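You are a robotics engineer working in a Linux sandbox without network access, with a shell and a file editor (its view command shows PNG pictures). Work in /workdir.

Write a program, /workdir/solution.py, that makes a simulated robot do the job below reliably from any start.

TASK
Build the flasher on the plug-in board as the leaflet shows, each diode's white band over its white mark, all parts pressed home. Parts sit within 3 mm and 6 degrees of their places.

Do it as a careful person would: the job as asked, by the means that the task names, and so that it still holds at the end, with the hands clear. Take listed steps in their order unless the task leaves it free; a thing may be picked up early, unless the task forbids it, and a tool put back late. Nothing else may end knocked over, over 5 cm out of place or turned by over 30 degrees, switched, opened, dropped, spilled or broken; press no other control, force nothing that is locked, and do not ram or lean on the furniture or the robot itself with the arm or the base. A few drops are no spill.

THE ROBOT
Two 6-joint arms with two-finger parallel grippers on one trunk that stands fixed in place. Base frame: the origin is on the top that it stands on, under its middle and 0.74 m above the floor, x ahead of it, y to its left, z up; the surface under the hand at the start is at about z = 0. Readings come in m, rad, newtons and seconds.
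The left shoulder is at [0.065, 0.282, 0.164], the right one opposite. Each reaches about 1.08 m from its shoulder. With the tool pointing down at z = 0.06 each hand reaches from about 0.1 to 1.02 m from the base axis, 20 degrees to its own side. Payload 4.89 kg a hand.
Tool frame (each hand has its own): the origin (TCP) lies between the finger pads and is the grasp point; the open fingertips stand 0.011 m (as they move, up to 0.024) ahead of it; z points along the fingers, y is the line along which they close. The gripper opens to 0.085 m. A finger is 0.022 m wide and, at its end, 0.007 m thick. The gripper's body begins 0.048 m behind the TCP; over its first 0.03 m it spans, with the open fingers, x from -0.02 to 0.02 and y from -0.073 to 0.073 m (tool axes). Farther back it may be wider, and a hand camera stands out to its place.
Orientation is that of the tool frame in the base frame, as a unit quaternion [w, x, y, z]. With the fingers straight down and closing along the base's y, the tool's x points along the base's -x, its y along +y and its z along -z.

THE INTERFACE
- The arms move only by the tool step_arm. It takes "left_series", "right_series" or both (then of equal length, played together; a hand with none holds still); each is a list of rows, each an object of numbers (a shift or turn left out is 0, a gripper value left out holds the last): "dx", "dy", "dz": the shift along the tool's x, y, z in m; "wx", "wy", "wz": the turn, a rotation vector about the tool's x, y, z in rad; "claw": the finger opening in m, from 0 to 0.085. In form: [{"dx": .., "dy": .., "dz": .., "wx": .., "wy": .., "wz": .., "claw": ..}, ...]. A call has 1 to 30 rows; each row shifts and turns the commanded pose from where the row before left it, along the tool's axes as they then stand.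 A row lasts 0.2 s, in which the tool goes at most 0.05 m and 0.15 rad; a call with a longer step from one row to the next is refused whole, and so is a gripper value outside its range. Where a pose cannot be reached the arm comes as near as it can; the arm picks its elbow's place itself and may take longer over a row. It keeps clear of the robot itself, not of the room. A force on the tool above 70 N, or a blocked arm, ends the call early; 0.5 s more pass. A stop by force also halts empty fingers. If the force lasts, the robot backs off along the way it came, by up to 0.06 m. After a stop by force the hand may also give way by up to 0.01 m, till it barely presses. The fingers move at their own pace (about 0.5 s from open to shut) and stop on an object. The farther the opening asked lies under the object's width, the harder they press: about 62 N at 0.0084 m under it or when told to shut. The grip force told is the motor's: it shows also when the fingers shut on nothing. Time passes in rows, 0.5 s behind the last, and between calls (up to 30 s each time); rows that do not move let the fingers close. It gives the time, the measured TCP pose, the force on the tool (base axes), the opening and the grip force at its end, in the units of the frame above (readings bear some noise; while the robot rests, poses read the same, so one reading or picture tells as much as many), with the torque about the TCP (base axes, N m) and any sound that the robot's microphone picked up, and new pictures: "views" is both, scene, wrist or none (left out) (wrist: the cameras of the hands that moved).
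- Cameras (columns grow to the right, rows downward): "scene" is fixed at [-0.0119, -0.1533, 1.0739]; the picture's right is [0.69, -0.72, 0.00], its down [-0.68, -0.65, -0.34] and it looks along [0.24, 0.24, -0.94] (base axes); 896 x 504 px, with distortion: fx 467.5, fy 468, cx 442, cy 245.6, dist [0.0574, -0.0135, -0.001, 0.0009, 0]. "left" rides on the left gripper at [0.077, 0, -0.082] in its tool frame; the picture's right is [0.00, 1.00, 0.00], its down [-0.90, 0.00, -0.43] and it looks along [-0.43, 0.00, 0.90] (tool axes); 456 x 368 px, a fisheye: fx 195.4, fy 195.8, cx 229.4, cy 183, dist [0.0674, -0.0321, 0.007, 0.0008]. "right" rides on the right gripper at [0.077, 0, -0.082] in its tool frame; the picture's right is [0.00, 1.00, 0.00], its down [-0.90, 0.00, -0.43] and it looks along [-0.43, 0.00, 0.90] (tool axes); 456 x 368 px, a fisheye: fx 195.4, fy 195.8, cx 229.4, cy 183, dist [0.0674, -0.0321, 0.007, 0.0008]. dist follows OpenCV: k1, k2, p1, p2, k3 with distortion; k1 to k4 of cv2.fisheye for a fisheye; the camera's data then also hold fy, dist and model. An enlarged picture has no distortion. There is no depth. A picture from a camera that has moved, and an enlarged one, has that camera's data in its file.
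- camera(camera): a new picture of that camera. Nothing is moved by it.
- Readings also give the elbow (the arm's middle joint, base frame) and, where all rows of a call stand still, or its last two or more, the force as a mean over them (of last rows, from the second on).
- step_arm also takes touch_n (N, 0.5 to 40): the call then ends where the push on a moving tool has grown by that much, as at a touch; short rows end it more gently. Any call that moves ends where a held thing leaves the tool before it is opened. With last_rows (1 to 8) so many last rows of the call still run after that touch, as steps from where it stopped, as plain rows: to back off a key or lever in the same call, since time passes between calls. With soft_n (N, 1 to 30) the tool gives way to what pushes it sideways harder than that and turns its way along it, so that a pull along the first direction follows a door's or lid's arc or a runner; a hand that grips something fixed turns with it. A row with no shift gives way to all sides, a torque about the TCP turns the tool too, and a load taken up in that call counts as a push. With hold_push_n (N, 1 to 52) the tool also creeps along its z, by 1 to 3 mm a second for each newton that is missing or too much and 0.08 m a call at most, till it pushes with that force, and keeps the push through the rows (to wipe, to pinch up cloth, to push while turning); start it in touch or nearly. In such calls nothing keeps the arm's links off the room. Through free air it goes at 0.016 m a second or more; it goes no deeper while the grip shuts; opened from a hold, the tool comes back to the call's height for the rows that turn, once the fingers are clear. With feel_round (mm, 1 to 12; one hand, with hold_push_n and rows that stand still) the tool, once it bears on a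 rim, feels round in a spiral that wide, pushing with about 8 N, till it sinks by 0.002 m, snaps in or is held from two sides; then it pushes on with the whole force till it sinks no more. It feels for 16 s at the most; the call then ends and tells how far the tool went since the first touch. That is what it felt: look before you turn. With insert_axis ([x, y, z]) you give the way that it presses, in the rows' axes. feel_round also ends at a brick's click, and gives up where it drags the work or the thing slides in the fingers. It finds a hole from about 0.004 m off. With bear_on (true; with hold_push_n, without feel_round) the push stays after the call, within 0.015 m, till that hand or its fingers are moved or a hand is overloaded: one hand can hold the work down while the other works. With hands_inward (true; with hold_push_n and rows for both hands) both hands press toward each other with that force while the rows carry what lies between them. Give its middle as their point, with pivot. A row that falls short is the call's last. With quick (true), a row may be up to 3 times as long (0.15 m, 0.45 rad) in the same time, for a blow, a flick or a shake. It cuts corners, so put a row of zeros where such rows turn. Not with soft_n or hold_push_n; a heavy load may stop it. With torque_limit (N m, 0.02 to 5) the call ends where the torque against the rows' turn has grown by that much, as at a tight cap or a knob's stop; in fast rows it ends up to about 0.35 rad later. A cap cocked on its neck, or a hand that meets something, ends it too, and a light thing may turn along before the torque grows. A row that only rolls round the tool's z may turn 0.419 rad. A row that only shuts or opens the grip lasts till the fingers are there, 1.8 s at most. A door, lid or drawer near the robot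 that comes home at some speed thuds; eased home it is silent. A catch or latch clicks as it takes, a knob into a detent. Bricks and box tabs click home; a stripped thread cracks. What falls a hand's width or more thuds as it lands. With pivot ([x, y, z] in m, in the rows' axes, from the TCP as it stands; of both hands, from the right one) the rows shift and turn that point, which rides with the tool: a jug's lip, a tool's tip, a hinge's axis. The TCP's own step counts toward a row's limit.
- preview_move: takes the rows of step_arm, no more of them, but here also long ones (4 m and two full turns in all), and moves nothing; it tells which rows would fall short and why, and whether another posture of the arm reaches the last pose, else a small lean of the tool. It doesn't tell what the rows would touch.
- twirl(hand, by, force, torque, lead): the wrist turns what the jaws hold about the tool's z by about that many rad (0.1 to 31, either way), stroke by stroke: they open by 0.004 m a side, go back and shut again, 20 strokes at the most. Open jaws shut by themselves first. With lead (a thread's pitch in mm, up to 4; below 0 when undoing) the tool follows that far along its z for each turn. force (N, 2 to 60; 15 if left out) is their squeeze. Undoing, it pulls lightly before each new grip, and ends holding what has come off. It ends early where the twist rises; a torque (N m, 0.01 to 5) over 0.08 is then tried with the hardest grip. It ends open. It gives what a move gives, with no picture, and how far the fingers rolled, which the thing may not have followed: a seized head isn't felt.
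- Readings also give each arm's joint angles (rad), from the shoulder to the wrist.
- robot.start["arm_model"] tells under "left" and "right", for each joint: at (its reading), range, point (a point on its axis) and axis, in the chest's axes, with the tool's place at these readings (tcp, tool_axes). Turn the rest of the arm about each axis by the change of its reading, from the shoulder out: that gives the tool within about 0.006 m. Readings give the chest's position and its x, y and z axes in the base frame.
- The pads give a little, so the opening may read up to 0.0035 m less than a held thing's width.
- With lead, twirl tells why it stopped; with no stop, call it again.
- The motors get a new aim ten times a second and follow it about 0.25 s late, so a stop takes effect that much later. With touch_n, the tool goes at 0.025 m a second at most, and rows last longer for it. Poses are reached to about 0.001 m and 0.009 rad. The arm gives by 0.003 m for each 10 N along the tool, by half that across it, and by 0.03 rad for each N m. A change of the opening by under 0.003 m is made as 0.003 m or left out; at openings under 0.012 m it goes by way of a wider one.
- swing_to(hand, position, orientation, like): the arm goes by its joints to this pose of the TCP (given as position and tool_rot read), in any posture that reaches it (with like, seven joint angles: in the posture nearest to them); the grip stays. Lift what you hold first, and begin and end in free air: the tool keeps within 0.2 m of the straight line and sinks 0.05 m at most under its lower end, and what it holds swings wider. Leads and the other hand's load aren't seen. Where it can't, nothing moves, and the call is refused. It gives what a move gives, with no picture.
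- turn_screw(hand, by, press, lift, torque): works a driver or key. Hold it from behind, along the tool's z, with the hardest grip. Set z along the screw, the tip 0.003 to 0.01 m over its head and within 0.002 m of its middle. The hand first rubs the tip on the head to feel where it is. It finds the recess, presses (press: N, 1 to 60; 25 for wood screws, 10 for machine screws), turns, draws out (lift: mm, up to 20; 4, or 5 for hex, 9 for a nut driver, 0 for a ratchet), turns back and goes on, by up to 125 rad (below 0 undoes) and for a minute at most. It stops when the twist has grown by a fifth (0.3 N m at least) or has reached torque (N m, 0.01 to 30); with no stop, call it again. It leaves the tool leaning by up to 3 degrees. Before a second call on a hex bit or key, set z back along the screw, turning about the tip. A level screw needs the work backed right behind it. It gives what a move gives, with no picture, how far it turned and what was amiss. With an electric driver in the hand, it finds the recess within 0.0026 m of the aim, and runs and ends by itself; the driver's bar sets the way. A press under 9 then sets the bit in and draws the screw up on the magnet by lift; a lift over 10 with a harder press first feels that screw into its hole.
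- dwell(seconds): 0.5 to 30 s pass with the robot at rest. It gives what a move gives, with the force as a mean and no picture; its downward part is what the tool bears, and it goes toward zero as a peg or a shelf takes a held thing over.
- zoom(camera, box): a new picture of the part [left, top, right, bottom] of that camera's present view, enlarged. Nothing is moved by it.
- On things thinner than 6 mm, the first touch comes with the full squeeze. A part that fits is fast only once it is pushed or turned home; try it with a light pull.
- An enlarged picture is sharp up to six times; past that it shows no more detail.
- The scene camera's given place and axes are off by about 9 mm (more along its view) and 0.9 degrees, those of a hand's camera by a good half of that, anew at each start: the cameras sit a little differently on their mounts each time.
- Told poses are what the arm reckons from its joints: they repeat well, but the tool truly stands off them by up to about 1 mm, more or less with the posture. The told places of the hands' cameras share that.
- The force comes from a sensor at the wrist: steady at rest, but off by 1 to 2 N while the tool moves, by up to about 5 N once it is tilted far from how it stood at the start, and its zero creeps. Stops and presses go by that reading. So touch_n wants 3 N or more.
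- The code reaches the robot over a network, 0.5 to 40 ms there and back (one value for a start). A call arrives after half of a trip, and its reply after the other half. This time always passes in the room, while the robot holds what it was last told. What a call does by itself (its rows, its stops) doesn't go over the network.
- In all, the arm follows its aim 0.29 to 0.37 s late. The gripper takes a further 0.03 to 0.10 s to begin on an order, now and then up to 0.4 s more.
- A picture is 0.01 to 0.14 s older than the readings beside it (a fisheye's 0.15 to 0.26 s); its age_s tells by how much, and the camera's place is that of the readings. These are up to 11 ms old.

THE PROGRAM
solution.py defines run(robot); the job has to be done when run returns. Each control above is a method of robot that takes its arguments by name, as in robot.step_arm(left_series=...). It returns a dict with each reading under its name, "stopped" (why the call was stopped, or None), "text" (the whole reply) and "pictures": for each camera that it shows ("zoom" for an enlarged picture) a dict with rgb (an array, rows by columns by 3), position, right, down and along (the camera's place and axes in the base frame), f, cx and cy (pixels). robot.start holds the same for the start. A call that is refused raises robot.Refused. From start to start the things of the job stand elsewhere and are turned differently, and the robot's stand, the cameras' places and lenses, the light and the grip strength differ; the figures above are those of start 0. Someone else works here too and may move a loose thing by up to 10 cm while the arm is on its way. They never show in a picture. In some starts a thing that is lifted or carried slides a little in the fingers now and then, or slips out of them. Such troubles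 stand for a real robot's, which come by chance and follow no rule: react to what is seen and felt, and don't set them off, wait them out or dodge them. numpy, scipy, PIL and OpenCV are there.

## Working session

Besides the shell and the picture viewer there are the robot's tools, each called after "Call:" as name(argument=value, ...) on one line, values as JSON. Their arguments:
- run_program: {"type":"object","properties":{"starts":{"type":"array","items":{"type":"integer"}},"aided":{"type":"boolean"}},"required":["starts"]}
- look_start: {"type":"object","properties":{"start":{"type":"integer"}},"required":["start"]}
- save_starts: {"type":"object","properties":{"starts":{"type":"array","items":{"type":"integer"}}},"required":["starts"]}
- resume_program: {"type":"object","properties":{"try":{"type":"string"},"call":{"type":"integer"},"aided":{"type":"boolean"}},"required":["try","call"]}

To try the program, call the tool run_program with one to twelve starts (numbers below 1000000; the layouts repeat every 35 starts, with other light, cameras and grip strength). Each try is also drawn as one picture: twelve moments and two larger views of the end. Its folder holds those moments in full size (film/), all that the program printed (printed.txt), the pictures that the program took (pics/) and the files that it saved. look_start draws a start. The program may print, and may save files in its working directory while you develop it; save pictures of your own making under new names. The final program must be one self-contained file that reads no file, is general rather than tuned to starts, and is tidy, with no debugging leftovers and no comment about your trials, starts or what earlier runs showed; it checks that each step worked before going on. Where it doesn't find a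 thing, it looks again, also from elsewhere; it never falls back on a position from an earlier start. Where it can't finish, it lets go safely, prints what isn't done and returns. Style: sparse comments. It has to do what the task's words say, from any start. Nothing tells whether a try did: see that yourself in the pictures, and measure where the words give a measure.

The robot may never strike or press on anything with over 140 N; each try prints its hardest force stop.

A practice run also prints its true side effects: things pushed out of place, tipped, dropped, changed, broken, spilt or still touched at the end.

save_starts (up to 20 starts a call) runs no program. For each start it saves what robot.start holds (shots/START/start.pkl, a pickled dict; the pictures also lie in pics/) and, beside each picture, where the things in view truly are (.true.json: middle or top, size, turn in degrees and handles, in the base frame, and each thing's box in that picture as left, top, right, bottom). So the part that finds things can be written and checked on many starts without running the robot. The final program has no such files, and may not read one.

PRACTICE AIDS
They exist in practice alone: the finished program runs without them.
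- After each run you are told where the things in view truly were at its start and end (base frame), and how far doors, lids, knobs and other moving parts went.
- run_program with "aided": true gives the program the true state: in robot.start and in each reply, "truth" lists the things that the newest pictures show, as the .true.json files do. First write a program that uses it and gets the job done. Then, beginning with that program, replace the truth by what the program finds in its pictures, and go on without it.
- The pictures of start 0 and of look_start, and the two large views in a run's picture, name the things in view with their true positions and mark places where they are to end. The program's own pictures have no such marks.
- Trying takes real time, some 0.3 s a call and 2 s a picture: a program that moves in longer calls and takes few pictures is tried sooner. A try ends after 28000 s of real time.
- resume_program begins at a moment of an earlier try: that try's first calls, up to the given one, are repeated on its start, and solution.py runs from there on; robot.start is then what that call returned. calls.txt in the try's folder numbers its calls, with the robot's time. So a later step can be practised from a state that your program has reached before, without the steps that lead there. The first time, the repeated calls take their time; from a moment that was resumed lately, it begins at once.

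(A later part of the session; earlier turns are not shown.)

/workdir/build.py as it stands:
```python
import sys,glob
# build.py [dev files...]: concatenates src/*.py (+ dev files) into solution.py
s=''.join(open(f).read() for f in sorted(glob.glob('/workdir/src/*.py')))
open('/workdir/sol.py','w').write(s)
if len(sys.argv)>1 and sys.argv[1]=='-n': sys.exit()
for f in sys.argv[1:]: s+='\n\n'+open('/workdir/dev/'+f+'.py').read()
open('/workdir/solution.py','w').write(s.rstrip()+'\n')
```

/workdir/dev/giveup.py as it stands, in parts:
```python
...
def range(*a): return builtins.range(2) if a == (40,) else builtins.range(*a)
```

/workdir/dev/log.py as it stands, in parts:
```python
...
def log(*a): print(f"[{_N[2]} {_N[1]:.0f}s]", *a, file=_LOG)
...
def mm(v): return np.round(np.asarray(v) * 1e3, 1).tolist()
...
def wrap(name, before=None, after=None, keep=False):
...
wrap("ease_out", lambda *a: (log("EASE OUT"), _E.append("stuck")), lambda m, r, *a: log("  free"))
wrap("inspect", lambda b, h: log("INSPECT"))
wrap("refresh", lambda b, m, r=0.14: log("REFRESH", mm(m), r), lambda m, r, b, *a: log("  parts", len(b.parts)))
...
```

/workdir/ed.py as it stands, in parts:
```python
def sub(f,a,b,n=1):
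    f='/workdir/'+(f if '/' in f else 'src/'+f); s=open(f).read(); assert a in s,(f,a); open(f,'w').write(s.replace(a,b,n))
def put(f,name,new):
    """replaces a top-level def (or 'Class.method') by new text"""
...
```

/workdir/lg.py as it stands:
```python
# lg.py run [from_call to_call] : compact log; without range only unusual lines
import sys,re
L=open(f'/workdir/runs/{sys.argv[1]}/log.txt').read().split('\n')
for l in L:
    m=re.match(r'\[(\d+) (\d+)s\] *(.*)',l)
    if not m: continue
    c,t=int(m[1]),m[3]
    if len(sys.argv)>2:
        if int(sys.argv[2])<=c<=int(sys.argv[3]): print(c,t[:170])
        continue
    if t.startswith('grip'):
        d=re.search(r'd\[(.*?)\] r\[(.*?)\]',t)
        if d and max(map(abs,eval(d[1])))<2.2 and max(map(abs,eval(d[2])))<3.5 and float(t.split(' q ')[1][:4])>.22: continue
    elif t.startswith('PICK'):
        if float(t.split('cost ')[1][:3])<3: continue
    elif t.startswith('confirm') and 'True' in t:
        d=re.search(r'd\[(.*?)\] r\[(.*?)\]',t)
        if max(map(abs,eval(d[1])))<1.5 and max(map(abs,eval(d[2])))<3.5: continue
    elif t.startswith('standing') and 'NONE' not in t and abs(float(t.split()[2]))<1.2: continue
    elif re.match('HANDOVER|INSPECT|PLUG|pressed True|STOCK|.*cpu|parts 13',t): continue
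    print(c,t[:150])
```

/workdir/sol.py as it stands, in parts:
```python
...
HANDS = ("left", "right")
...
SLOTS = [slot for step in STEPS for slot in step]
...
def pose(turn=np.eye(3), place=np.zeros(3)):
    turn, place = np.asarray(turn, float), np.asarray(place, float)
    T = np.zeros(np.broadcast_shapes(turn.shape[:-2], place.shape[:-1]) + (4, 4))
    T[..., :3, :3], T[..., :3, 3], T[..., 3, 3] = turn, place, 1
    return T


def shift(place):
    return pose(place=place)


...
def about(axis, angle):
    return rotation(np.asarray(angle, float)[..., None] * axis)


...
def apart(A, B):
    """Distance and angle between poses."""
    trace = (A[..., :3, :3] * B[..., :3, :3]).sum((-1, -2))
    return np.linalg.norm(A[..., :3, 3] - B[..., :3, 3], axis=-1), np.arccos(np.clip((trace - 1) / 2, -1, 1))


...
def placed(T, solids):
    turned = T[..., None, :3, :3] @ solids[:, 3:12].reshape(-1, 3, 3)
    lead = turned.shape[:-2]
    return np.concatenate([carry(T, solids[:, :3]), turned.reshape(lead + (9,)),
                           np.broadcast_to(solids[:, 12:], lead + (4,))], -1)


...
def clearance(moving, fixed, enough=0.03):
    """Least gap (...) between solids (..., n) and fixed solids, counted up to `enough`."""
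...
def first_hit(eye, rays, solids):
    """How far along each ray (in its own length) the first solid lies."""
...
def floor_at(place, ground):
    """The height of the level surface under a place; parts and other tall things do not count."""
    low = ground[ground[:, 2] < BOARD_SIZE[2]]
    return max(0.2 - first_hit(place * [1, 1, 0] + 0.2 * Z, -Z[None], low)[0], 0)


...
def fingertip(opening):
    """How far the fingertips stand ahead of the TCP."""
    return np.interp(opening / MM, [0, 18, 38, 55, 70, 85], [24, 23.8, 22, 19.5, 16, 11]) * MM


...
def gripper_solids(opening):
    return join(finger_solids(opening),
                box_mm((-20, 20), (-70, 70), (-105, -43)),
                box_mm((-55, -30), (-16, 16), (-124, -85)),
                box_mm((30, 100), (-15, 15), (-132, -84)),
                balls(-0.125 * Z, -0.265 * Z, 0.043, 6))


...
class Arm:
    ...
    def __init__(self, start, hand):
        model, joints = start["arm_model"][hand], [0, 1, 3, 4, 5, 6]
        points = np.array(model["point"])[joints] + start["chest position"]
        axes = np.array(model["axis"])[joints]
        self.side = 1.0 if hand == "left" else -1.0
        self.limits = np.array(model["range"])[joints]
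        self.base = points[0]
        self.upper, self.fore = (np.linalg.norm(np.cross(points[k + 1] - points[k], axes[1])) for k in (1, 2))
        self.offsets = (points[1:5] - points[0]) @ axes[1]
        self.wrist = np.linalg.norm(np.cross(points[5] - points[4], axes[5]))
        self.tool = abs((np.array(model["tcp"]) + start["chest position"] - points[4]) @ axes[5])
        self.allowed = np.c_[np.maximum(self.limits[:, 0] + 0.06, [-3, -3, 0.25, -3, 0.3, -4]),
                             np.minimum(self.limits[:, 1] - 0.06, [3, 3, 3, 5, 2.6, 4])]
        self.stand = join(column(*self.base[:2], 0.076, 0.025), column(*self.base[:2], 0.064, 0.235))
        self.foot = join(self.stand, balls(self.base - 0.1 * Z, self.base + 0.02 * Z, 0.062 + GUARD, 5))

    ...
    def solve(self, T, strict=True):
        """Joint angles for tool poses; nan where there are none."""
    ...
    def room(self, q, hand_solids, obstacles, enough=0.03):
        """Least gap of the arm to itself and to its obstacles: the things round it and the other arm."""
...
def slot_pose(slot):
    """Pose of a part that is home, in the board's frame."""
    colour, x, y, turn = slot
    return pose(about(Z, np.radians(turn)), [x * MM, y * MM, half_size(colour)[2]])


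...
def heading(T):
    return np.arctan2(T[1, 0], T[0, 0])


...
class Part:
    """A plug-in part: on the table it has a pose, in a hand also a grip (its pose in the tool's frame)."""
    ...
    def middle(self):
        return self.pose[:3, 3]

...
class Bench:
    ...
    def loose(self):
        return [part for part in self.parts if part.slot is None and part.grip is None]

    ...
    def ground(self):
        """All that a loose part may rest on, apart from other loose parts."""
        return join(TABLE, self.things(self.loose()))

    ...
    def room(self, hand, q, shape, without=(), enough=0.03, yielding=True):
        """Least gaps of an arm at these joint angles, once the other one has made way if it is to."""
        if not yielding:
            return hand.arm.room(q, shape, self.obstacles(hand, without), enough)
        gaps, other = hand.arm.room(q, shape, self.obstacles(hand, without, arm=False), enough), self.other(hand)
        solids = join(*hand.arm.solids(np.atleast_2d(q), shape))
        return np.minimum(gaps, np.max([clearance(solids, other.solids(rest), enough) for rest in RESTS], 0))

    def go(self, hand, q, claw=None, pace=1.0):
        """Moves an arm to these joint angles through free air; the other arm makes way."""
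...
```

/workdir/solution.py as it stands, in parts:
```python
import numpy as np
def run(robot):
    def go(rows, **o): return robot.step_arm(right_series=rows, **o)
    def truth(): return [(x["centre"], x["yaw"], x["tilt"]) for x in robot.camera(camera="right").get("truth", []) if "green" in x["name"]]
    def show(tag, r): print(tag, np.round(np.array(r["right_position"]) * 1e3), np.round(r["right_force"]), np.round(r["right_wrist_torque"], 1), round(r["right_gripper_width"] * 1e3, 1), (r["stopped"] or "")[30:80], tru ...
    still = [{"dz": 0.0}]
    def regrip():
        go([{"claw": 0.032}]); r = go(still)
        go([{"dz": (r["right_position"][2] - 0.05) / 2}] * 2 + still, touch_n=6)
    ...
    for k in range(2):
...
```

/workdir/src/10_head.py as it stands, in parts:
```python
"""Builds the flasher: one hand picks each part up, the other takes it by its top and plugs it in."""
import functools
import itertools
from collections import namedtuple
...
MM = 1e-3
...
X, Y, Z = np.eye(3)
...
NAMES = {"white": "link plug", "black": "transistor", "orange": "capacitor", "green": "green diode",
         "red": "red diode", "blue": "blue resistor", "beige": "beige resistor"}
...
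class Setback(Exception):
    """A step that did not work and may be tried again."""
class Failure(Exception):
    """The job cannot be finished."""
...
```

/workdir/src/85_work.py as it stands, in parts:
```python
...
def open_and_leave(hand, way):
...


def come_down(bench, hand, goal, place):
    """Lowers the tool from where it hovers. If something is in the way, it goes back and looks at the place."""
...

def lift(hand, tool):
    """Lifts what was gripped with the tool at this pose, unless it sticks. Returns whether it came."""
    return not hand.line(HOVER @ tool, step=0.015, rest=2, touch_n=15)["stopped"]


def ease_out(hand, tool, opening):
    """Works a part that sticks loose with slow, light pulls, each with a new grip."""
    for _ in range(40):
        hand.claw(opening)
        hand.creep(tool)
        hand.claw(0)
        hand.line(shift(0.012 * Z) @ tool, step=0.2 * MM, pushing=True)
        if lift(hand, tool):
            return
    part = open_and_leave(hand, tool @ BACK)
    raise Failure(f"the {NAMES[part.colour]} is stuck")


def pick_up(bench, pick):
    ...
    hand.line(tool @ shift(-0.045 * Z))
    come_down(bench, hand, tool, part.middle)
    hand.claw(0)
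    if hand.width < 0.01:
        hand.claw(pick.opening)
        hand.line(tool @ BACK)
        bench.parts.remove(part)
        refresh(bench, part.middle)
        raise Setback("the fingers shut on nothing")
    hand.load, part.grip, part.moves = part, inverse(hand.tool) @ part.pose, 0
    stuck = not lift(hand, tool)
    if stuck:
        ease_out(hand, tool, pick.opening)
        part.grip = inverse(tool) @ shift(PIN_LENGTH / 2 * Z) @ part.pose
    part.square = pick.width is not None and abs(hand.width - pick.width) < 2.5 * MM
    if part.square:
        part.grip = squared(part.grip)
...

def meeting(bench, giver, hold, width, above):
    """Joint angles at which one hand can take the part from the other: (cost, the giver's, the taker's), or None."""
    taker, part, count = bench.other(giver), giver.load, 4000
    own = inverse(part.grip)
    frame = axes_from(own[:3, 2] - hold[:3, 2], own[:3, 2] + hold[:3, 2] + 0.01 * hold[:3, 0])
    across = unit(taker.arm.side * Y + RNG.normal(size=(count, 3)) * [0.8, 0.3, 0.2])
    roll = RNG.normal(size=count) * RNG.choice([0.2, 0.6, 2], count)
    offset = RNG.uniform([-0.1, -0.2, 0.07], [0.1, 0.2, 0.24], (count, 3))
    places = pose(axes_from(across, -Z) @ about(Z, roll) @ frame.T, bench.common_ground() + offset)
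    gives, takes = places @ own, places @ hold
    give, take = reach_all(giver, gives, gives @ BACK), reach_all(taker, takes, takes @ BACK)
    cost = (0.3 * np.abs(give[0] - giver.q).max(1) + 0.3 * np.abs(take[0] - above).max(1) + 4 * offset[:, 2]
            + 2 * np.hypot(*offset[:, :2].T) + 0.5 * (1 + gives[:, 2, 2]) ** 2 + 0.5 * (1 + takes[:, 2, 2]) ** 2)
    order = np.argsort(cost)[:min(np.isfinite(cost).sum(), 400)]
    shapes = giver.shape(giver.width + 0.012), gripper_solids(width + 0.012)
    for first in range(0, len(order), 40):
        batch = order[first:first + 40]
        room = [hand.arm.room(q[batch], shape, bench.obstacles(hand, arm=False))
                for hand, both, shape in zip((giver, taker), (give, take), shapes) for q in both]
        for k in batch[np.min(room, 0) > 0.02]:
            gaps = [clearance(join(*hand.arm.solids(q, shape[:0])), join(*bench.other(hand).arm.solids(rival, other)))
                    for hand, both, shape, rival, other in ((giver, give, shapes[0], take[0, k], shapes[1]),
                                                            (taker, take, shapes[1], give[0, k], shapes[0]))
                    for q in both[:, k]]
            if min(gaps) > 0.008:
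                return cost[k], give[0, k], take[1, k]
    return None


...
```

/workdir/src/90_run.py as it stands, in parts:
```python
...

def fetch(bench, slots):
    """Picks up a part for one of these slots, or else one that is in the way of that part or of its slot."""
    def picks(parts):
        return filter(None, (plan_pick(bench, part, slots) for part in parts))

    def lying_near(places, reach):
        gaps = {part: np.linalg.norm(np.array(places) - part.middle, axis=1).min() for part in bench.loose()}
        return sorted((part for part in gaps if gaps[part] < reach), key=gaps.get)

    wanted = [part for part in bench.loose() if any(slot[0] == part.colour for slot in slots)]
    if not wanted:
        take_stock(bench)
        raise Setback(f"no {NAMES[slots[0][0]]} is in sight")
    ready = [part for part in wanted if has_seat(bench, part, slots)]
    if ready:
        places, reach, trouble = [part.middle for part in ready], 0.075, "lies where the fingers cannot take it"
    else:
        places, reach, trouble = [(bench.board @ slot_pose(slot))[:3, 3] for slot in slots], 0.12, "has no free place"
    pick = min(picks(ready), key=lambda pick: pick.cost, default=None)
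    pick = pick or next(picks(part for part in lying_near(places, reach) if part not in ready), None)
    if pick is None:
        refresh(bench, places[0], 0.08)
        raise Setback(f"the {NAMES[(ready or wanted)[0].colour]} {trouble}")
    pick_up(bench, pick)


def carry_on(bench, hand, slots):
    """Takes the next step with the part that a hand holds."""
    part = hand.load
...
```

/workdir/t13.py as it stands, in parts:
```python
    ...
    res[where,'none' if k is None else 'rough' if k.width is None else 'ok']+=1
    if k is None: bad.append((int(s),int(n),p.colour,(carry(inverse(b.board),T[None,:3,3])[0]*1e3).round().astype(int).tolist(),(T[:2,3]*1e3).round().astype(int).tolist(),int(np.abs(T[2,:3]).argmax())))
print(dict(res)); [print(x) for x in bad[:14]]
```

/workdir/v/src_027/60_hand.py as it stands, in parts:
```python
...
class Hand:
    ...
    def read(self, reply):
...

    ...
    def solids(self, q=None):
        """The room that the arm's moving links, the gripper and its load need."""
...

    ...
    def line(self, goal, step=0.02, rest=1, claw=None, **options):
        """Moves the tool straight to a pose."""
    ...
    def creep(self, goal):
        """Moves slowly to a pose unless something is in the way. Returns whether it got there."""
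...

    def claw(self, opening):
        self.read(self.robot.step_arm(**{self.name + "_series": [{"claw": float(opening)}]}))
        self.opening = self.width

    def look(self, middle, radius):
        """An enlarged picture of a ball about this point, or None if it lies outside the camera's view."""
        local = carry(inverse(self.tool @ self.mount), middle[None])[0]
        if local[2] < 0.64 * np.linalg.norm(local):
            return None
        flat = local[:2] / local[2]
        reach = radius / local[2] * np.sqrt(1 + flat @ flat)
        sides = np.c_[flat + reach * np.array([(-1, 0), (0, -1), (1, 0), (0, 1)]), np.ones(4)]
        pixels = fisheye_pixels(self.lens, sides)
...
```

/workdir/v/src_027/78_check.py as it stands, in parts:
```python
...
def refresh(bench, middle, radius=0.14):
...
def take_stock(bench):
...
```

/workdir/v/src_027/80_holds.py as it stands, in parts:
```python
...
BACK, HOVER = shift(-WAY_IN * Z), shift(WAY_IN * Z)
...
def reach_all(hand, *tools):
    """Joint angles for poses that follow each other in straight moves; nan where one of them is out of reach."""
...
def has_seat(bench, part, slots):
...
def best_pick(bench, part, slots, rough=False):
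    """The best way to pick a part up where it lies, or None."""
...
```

```bash
cd /workdir
python3 - <<'E'
from ed import *
put('60_hand.py','Hand.claw','''
    def claw(self, opening):
        """Moves the fingers, again if a force has halted them. Returns whether they ran their course."""
        for _ in range(3):
            reply = self.robot.step_arm(**{self.name + "_series": [{"claw": float(opening)}]})
            self.read(reply)
            self.opening = self.width
            if not reply["stopped"]:
                return True
            self.aim = self.told
        return False
''')
put('85_work.py','lift','''
def lift(hand, tool):
    """Lifts what was gripped with the tool at this pose, unless it sticks. Returns whether it came."""
    while True:
        height = hand.tool[2, 3]
        if not hand.line(HOVER @ tool, step=0.015, rest=2, touch_n=15)["stopped"]:
            return True
        if hand.tool[2, 3] < height + 5 * MM:
            return False
''')
put('85_work.py','ease_out','''
def ease_out(hand, tool, opening):
    """Works a part that sticks loose with short pulls, each with a new grip: a brisk one, then slow ones."""
    for step in [4 * MM] + [0.2 * MM] * 40:
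        hand.claw(opening)
        hand.creep(tool)
        hand.claw(0)
        hand.line(shift(0.012 * Z) @ tool, step=step, pushing=True)
        if lift(hand, tool):
            return
    part = open_and_leave(hand, tool @ BACK)
    raise Failure(f"the {NAMES[part.colour]} is stuck")
''')
sub('85_work.py','''    hand.claw(0)
    if hand.width < 0.01:
''','''    if not hand.claw(0) or hand.width < 0.01:
''')
sub('85_work.py','raise Setback("the fingers shut on nothing")','raise Setback("the fingers got no hold")')
sub('85_work.py','''def meeting(''','''def drag(bench, part, hand, tool, move):
    """Slides a part along by pressing lightly on its top with shut fingers."""
    bench.go(hand, hand.arm.solve(HOVER @ tool), claw=0)
    come_down(bench, hand, shift(0.01 * Z) @ tool, part.middle)
    if hand.line(shift(-0.005 * Z) @ tool, step=0.004, touch_n=5)["stopped"]:
        pressed = shift(-2 * MM * Z) @ hand.tool
        hand.line(pressed, pushing=True)
        hand.line(move @ pressed, step=0.004, pushing=True, touch_n=12)
    hand.line(HOVER @ hand.tool)
    bench.parts.remove(part)
    refresh(bench, part.middle + move[:3, 3] / 2, 0.08)


def meeting(''')
s=open('src/80_holds.py').read().rstrip('\n')+'''


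def plan_drag(bench, part, slots):
    """A way to slide a part to where it can be picked up: (part, hand, the tool's pose on it, move), or None."""
    rest = copy.copy(bench)
    rest.parts = [other for other in bench.parts if other is not part]
    things, floor = rest.things(), floor_at(part.middle, bench.ground())
    top = 0.2 - first_hit(part.middle * [1, 1, 0] + 0.2 * Z, -Z[None], part.solids())[0]
    turns = about(Z, heading(bench.board) + np.arange(12) * np.pi / 6)
    tools = pose(turns @ about(Y, np.pi), np.r_[part.middle[:2], top + fingertip(0)])
    for distance, turn in itertools.product((0.02, 0.04, 0.07), turns):
        moves = shift(np.linspace(0, distance, 6)[:, None] * turn[:, 0])
        gaps = clearance(placed(shift(3 * MM * Z) @ moves @ part.pose, part.shape), things)
        moved = Part(part.colour, moves[-1] @ part.pose)
        if gaps.min() < min(gaps[0], 0) - MM or abs(floor_at(moved.middle, bench.ground()) - floor) > 3 * MM:
            continue
        options = []
        for hand, tool in itertools.product(bench.hands, tools):
            q = reach_all(hand, *(moves @ tool), HOVER @ tool, HOVER @ moves[-1] @ tool)
            if np.isfinite(q).all() and rest.room(hand, q, gripper_solids(0), enough=0.01).min() > 2 * MM:
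                options.append((np.abs(q[0] - hand.q).max(), hand, tool))
        if options and best_pick(rest, moved, slots):
            return part, *min(options, key=lambda option: option[0])[1:], moves[-1]
    return None


'''
open('src/80_holds.py','w').write(s)
sub('10_head.py','import functools\n','import copy\nimport functools\n')
put('90_run.py','fetch','''
def fetch(bench, slots):
    """Picks up a part for one of these slots, or else clears away what keeps the hands from it or from its slot."""
    def plans(plan, parts):
        return filter(None, (plan(bench, part, slots) for part in parts))

    wanted = [part for part in bench.loose() if any(slot[0] == part.colour for slot in slots)]
    if not wanted:
        take_stock(bench)
        raise Setback(f"no {NAMES[slots[0][0]]} is in sight")
    ready = [part for part in wanted if has_seat(bench, part, slots)]
    if ready:
        places, reach, trouble = [part.middle for part in ready], 0.075, "lies where the fingers cannot take it"
    else:
        places, reach, trouble = [(bench.board @ slot_pose(slot))[:3, 3] for slot in slots], 0.12, "has no free place"
    gaps = {part: np.linalg.norm(np.array(places) - part.middle, axis=1).min() for part in bench.loose()}
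    near = sorted((part for part in gaps if gaps[part] < reach), key=gaps.get)
    pick = min(plans(plan_pick, ready), key=lambda pick: pick.cost, default=None)
    pick = pick or next(plans(plan_pick, (part for part in near if part not in ready)), None)
    if pick:
        return pick_up(bench, pick)
    slide = next(plans(plan_drag, near), None)
    if slide:
        drag(bench, *slide)
    else:
        refresh(bench, places[0], 0.08)
    raise Setback(f"the {NAMES[(ready or wanted)[0].colour]} {trouble}")
''')
E
python3 build.py -n; tail -c 200 src/78_check.py | cat -A | tail -4; head -3 src/85_work.py; cat t7.py | head -30
sed -i 's/^    if k is None: bad.append/    if k is None:\n        t=time.time(); d=plan_drag(b,p,slots); res["drag",d is not None]+=1; print("drag",round(time.time()-t,1),d and (d[1].name,(d[3][:3,3]*1e3).round()))\n    if k is None: bad.append/' t13.py
for i in 1 2 3 4; do OMP_NUM_THREADS=1 python3 t13.py $i 150 > v/t13_$i.txt 2>&1 & done; wait; cat v/t13_?.txt | cut -c1-260
```

```text
    find_furniture(bench, views)$
    update(bench, views, bench.board[:3, 3] - 0.02 * X, (0.36, 0.5))$
$
$
# ---------------------------------------------------------------- handling parts

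def open_and_leave(hand, way):
from t5 import *
import os,copy
def cached(s):
    f=f'v/bench{s}.pkl'
    r=R(); r.start=start(s); b=Bench(r)
    if not os.path.exists(f):
        B=bench_of(s)[0]; pickle.dump((B.board,B.holders,B.leaflet,[(p.colour,p.pose) for p in B.parts]),open(f,'wb'))
    b.board,b.holders,b.leaflet,P=pickle.load(open(f,'rb')); b.parts=[Part(*p) for p in P]
    return b
def desc(k):
    if k is None: return 'NONE'
    w=k.part.pose@k.hold
    return f"{k.part.colour[:3]}:{k.hand.name[0]}{'r' if k.width is None else 'xyz'[np.abs(k.hold[:3,1]).argmax()]}{k.cost:.1f}"+(f"/{np.degrees(np.arccos(-w[2,2])):.0f}d" if w[2,2]>-.99 else '')
if __name__=='__main__':
  for s in map(int,sys.argv[1:] or SURV):
    b=cached(s); out=[]; t=time.time()
    for step in STEPS:
        slots=list(step)
        while slots:
            ps=[p for p in b.parts if p.slot is None and p.colour in [x[0] for x in slots]]
            ks=[plan_pick(b,p,slots) for p in ps]
            k=min(filter(None,ks),key=lambda k:k.cost,default=None)
            out.append(desc(k) if k else ps[0].colour+' NONE')
            p=k.part if k else ps[0]
            sl=[x for x in slots if x[0]==p.colour]
            if k:
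                ok=[x[0] for H,w in zip(*top_holds(p.colour)) for x in seats(b,b.other(k.hand),p,slots,H,w)]
                sl=ok or sl
            p.slot=sl[0]; slots.remove(sl[0]); p.pose=b.board@slot_pose(sl[0])
    print(s,f'{time.time()-t:.0f}s',' '.join(out))
drag 1.2 None
drag 5.3 None
drag 6.7 None
drag 5.4 None
drag 5.6 None
drag 5.0 None
{('holder', 'ok'): 37, ('table', 'ok'): 62, ('board', 'ok'): 62, ('board', 'rough'): 4, ('table', 'none'): 6, ('drag', False): 6}
(13, 6, 'orange', [-271, 496, -9], [59, 535], 2)
(24, 6, 'orange', [281, -15, -12], [610, 26], 1)
(23, 7, 'green', [252, -123, -13], [533, -183], 1)
(0, 8, 'red', [278, -17, -13], [508, -27], 1)
(4, 12, 'beige', [-144, 91, -13], [187, 430], 1)
(6, 11, 'beige', [278, 48, -13], [608, 89], 1)
drag 2.9 None
drag 8.4 None
drag 6.5 None
drag 7.5 None
{('table', 'ok'): 73, ('board', 'ok'): 62, ('holder', 'ok'): 34, ('table', 'rough'): 1, ('table', 'none'): 4, ('drag', False): 4, ('board', 'rough'): 1}
(0, 8, 'red', [-155, 21, -13], [74, 11], 1)
(4, 11, 'beige', [288, -180, -13], [619, 159], 1)
(22, 12, 'beige', [296, 39, -13], [625, 78], 1)
(6, 12, 'beige', [257, 137, -13], [588, 177], 1)
drag 7.3 None
drag 0.9 ('left', array([20.,  0.,  0.]))
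{('board', 'ok'): 81, ('table', 'ok'): 68, ('table', 'rough'): 2, ('holder', 'ok'): 41, ('table', 'none'): 1, ('drag', False): 1, ('board', 'none'): 1, ('drag', True): 1, ('board', 'rough'): 1}
(23, 12, 'beige', [257, -54, -13], [537, -114], 1)
(23, 11, 'beige', [9, -62, 9], [290, -122], 1)
drag 8.9 None
drag 7.0 None
{('holder', 'ok'): 38, ('table', 'ok'): 67, ('board', 'ok'): 79, ('board', 'rough'): 3, ('table', 'none'): 2, ('drag', False): 2}
(22, 9, 'blue', [280, -152, -9], [609, -112], 2)
(22, 7, 'green', [-16, -649, -13], [314, -610], 1)
```

```bash
cd /workdir; python3 - <<'E'
import pickle
s=pickle.load(open('runs/036_start128/log.pkl','rb'))['start']
open('dev/resume.py','w').write('''_MODEL = %r
class _Resumed:
    def __init__(self, robot):
        self._r = robot; self.Refused = robot.Refused
        pics = {h: robot.camera(camera=h)["pictures"][h] for h in HANDS}
        self.start = {**robot.start, **_MODEL, "pictures": pics}
    def __getattr__(self, name): return getattr(self._r, name)
_stock0 = take_stock
def take_stock(bench):
    _stock0(bench)
    for p in bench.parts:
        for sl in SLOTS:
            if p.slot is None and sl[0] == p.colour and apart(bench.board @ slot_pose(sl), p.pose)[0] < 4 * MM:
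                p.slot, p.checked, p.snapped = sl, True, True
_run2 = run
def run(robot):
    _run2(_Resumed(robot))
''' % {k:s[k] for k in ('arm_model','chest position')})
open('dev/unplug.py','w').write('''_standing0 = standing; _DONE = {}
def standing(bench, part, views):
    r = _standing0(bench, part, views)
    if part.colour in ("white", "black", "red", "blue") and _DONE.setdefault(part.colour, part) is part:
        log("FAKE amiss", part.colour); return None
    return r
''')
s=open('dev/log.py').read()
s=s.replace('wrap("inspect"','wrap("drag", lambda b, p, h, t, m: (log("DRAG", p.colour, h.name, mm(p.middle), mm(m[:3, 3])), _E.append("drag")))\nwrap("inspect"')
open('dev/log.py','w').write(s)
E
python3 build.py log resume; python3 -c "import ast;ast.parse(open('solution.py').read())"; head -c 300 dev/resume.py
```

```text
_MODEL = {'arm_model': {'left': {'at': [0.10437, -0.04765, 0.0, 1.82369, 1.77605, 1.56975, 0.10367], 'range': [[-2.96706, 2.96706], [-1.65806, 1.95477], [0.0, 0.0], [0.03491, 2.86234], [-1.15192, 4.76475], [-2.96706, 2.96706], [-3.05433, 3.05433]], 'point': [[0.06, 0.42, 0.0], [0.0456, 0.2828, 0.0],
```

Call:
resume_program(try="035_start128", call=426)

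```text
start 128: the program ran to its end; ended at 1509 s after 759 calls; force stops 0; side effects: none; picture: runs/045_start128/film.png
truly, at the start (base frame, m): white link plug middle [0.372, 0.297, 0.009], turned -77.0 degrees; beige resistor middle [0.294, 0.104, 0.016], turned 0.0 degrees; red diode middle [0.105, -0.004, 0.009], turned 5.0 degrees; orange capacitor middle [0.33, 0.101, 0.009], turned 180.0 degrees; blue resistor middle [0.255, 0.331, 0.009], turned 35.0 degrees; white link plug middle [0.398, 0.107, 0.009], turned -90.0 degrees; black transistor middle [0.442, 0.073, 0.015], turned -173.0 degrees; orange capacitor middle [0.117, -0.193, 0.009], turned -82.0 degrees; blue resistor middle [0.051, -0.218, 0.009], turned -89.0 degrees; green diode middle [0.099, -0.103, 0.009], turned -146.0 degrees; white link plug middle [0.441, -0.182, 0.009], turned -74.0 degrees; beige resistor middle [0.355, -0.22, 0.009], turned -26.0 degrees; black transistor middle [0.303, -0.223, 0.016], turned -25.0 degrees; flasher leaflet middle [0.585, -0.062, 0.133], turned -91.0 degrees; parts holder middle [0.28, 0.19, 0.01], turned -90.0 degrees; parts holder middle [0.28, -0.31, 0.01], turned -90.0 degrees
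truly, at the end (base frame, m): white link plug middle [0.234, -0.06, 0.028], turned -90.0 degrees; beige resistor middle [0.348, -0.16, 0.028], turned -90.0 degrees; red diode middle [0.298, 0.04, 0.028], turned -90.0 degrees; orange capacitor middle [0.262, -0.122, 0.028], turned -90.0 degrees; blue resistor middle [0.348, -0.025, 0.028], turned 90.0 degrees; white link plug middle [0.184, -0.012, 0.028], turned -90.0 degrees; black transistor middle [0.218, 0.046, 0.028], turned -90.0 degrees; orange capacitor middle [0.262, 0.002, 0.028], turned -90.0 degrees; blue resistor middle [0.348, -0.095, 0.028], turned -90.0 degrees; green diode middle [0.298, -0.16, 0.028], turned -90.0 degrees; white link plug middle [0.184, -0.108, 0.028], turned 90.0 degrees; beige resistor middle [0.348, 0.04, 0.028], turned 90.0 degrees; black transistor middle [0.218, -0.154, 0.028], turned -90.0 degrees; horseshoe core middle [0.38, -0.745, 0.036], turned -86.0 degrees
truly, parts that move: teal kit box left lid wing turns from 90 (shut) to 0 (open) degrees: 0 at the start, 0 to 0 on the way, 0 at the end; teal kit box lid flap turns from 90 (shut) to 0 (open) degrees: 0 at the start, 0 to 0 on the way, 0 at the end; teal kit box right lid wing turns from 90 (shut) to 0 (open) degrees: 0 at the start, 0 to 0 on the way, 0 at the end; teal kit box lid turns from 90 (shut) to 0 (open) degrees: 0 at the start, 0 to 0 on the way, 0 at the end
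seated 13 cpu 127 wall 861 robot 1509 {'no link plug is in sight': 3, 'drag': 1, 'the capacitor lies where the finge': 1}
```

```bash
cd /workdir; python3 lg.py 045_start128 | cut -c1-200 | head -60; grep -n "drag" runs/045_start128/follow.txt | cut -c1-200
```

```text
134 parts 11 [('blu', 0.55, 18), ('blu', 0.54, 27), ('bei', 0.55, 23), ('ora', 0.54, 28), ('whi', 0.68, 4), ('bei', 0.52, 21), ('ora', 0.51, 4), ('whi', 0
241 parts 12 [('blu', 0.55, 33), ('blu', 0.54, 42), ('bei', 0.55, 32), ('ora', 0.54, 34), ('whi', 0.68, 4), ('bei', 0.52, 34), ('ora', 0.51, 4), ('whi', 0
241 fetch raised Setback no link plug is in sight
357 parts 12 [('blu', 0.55, 38), ('blu', 0.54, 52), ('bei', 0.55, 36), ('ora', 0.54, 37), ('whi', 0.68, 4), ('bei', 0.52, 41), ('ora', 0.51, 4), ('whi', 0
357 fetch raised Setback no link plug is in sight
466 fetch raised Setback no link plug is in sight
466 DRAG orange left [339.2, 108.1, 9.0] [20.0, -0.0, 0.0]
472 REFRESH [349.2, 108.1, 9.0] 0.08
478 fetch raised Setback the capacitor lies where the fingers cannot take it
511 standing orange 1.3 [421, 422]
629 grip r view 455 q 0.46 lead 54 d[-0.5, -2.2, -0.7] r[-0.1, 0.0, -0.1] at [0.9, -0.5, 18.7] other d[0.2, -0.3, -0.3]
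651 standing blue 1.4 [461, 462]
651 PICK beige left z cost 4.9 tilt 15 open 55 [306.1, 104.4, 9.0] up [-0.  1. -0.] lead 53
657 no way
657 LAY left
664 confirm beige True views [464] d[0.1, 0.8, -1.9] r[5.9, -0.7, 0.1] lead 70 
673 grip l view 466 q 0.42 lead 55 d[-0.3, -0.1, 0.8] r[-6.2, -0.1, 0.0] at [0.3, 0.3, 16.4] other d[-0.1, -0.7, 0.5]
695 PICK beige right rough cost 5.1 tilt 0 open 66 [361.1, -224.6, 9.1] up [0. 1. 0.] lead 53
701 LAY right
708 REFRESH [255.0, 189.1, 28.8] 0.07
749 REVIEW
755 standing beige 1.2 [489, 488, 490]
53:469 969.3 l drag 5 {'touch_n': 5} [338.9, 108.2, 41.9] miss [0.3, -0.0, 5.1] 0.23 F [0.0, -0.7, 1.8] w 0.0
54:470 970.3 l drag 2 {'pushing': True} [338.9, 108.2, 41.8] miss [0.0, 0.0, 1.9] 0.06 F [-1.5, 0.2, 7.2] w 0.0
55:471 972.1 l drag 6 {'pushing': True, 'touch_n': 12} [358.9, 107.9, 41.9] miss [0.0, -0.3, 2.0] 0.14 F [-2.6, -0.5, 6.1] w 0.0
56:472 973.8 l drag 5  [358.4, 108.3, 101.8] miss [-0.5, 0.4, -0.0] 0.16 F [-0.1, -0.3, 0.4] w 0.0
```

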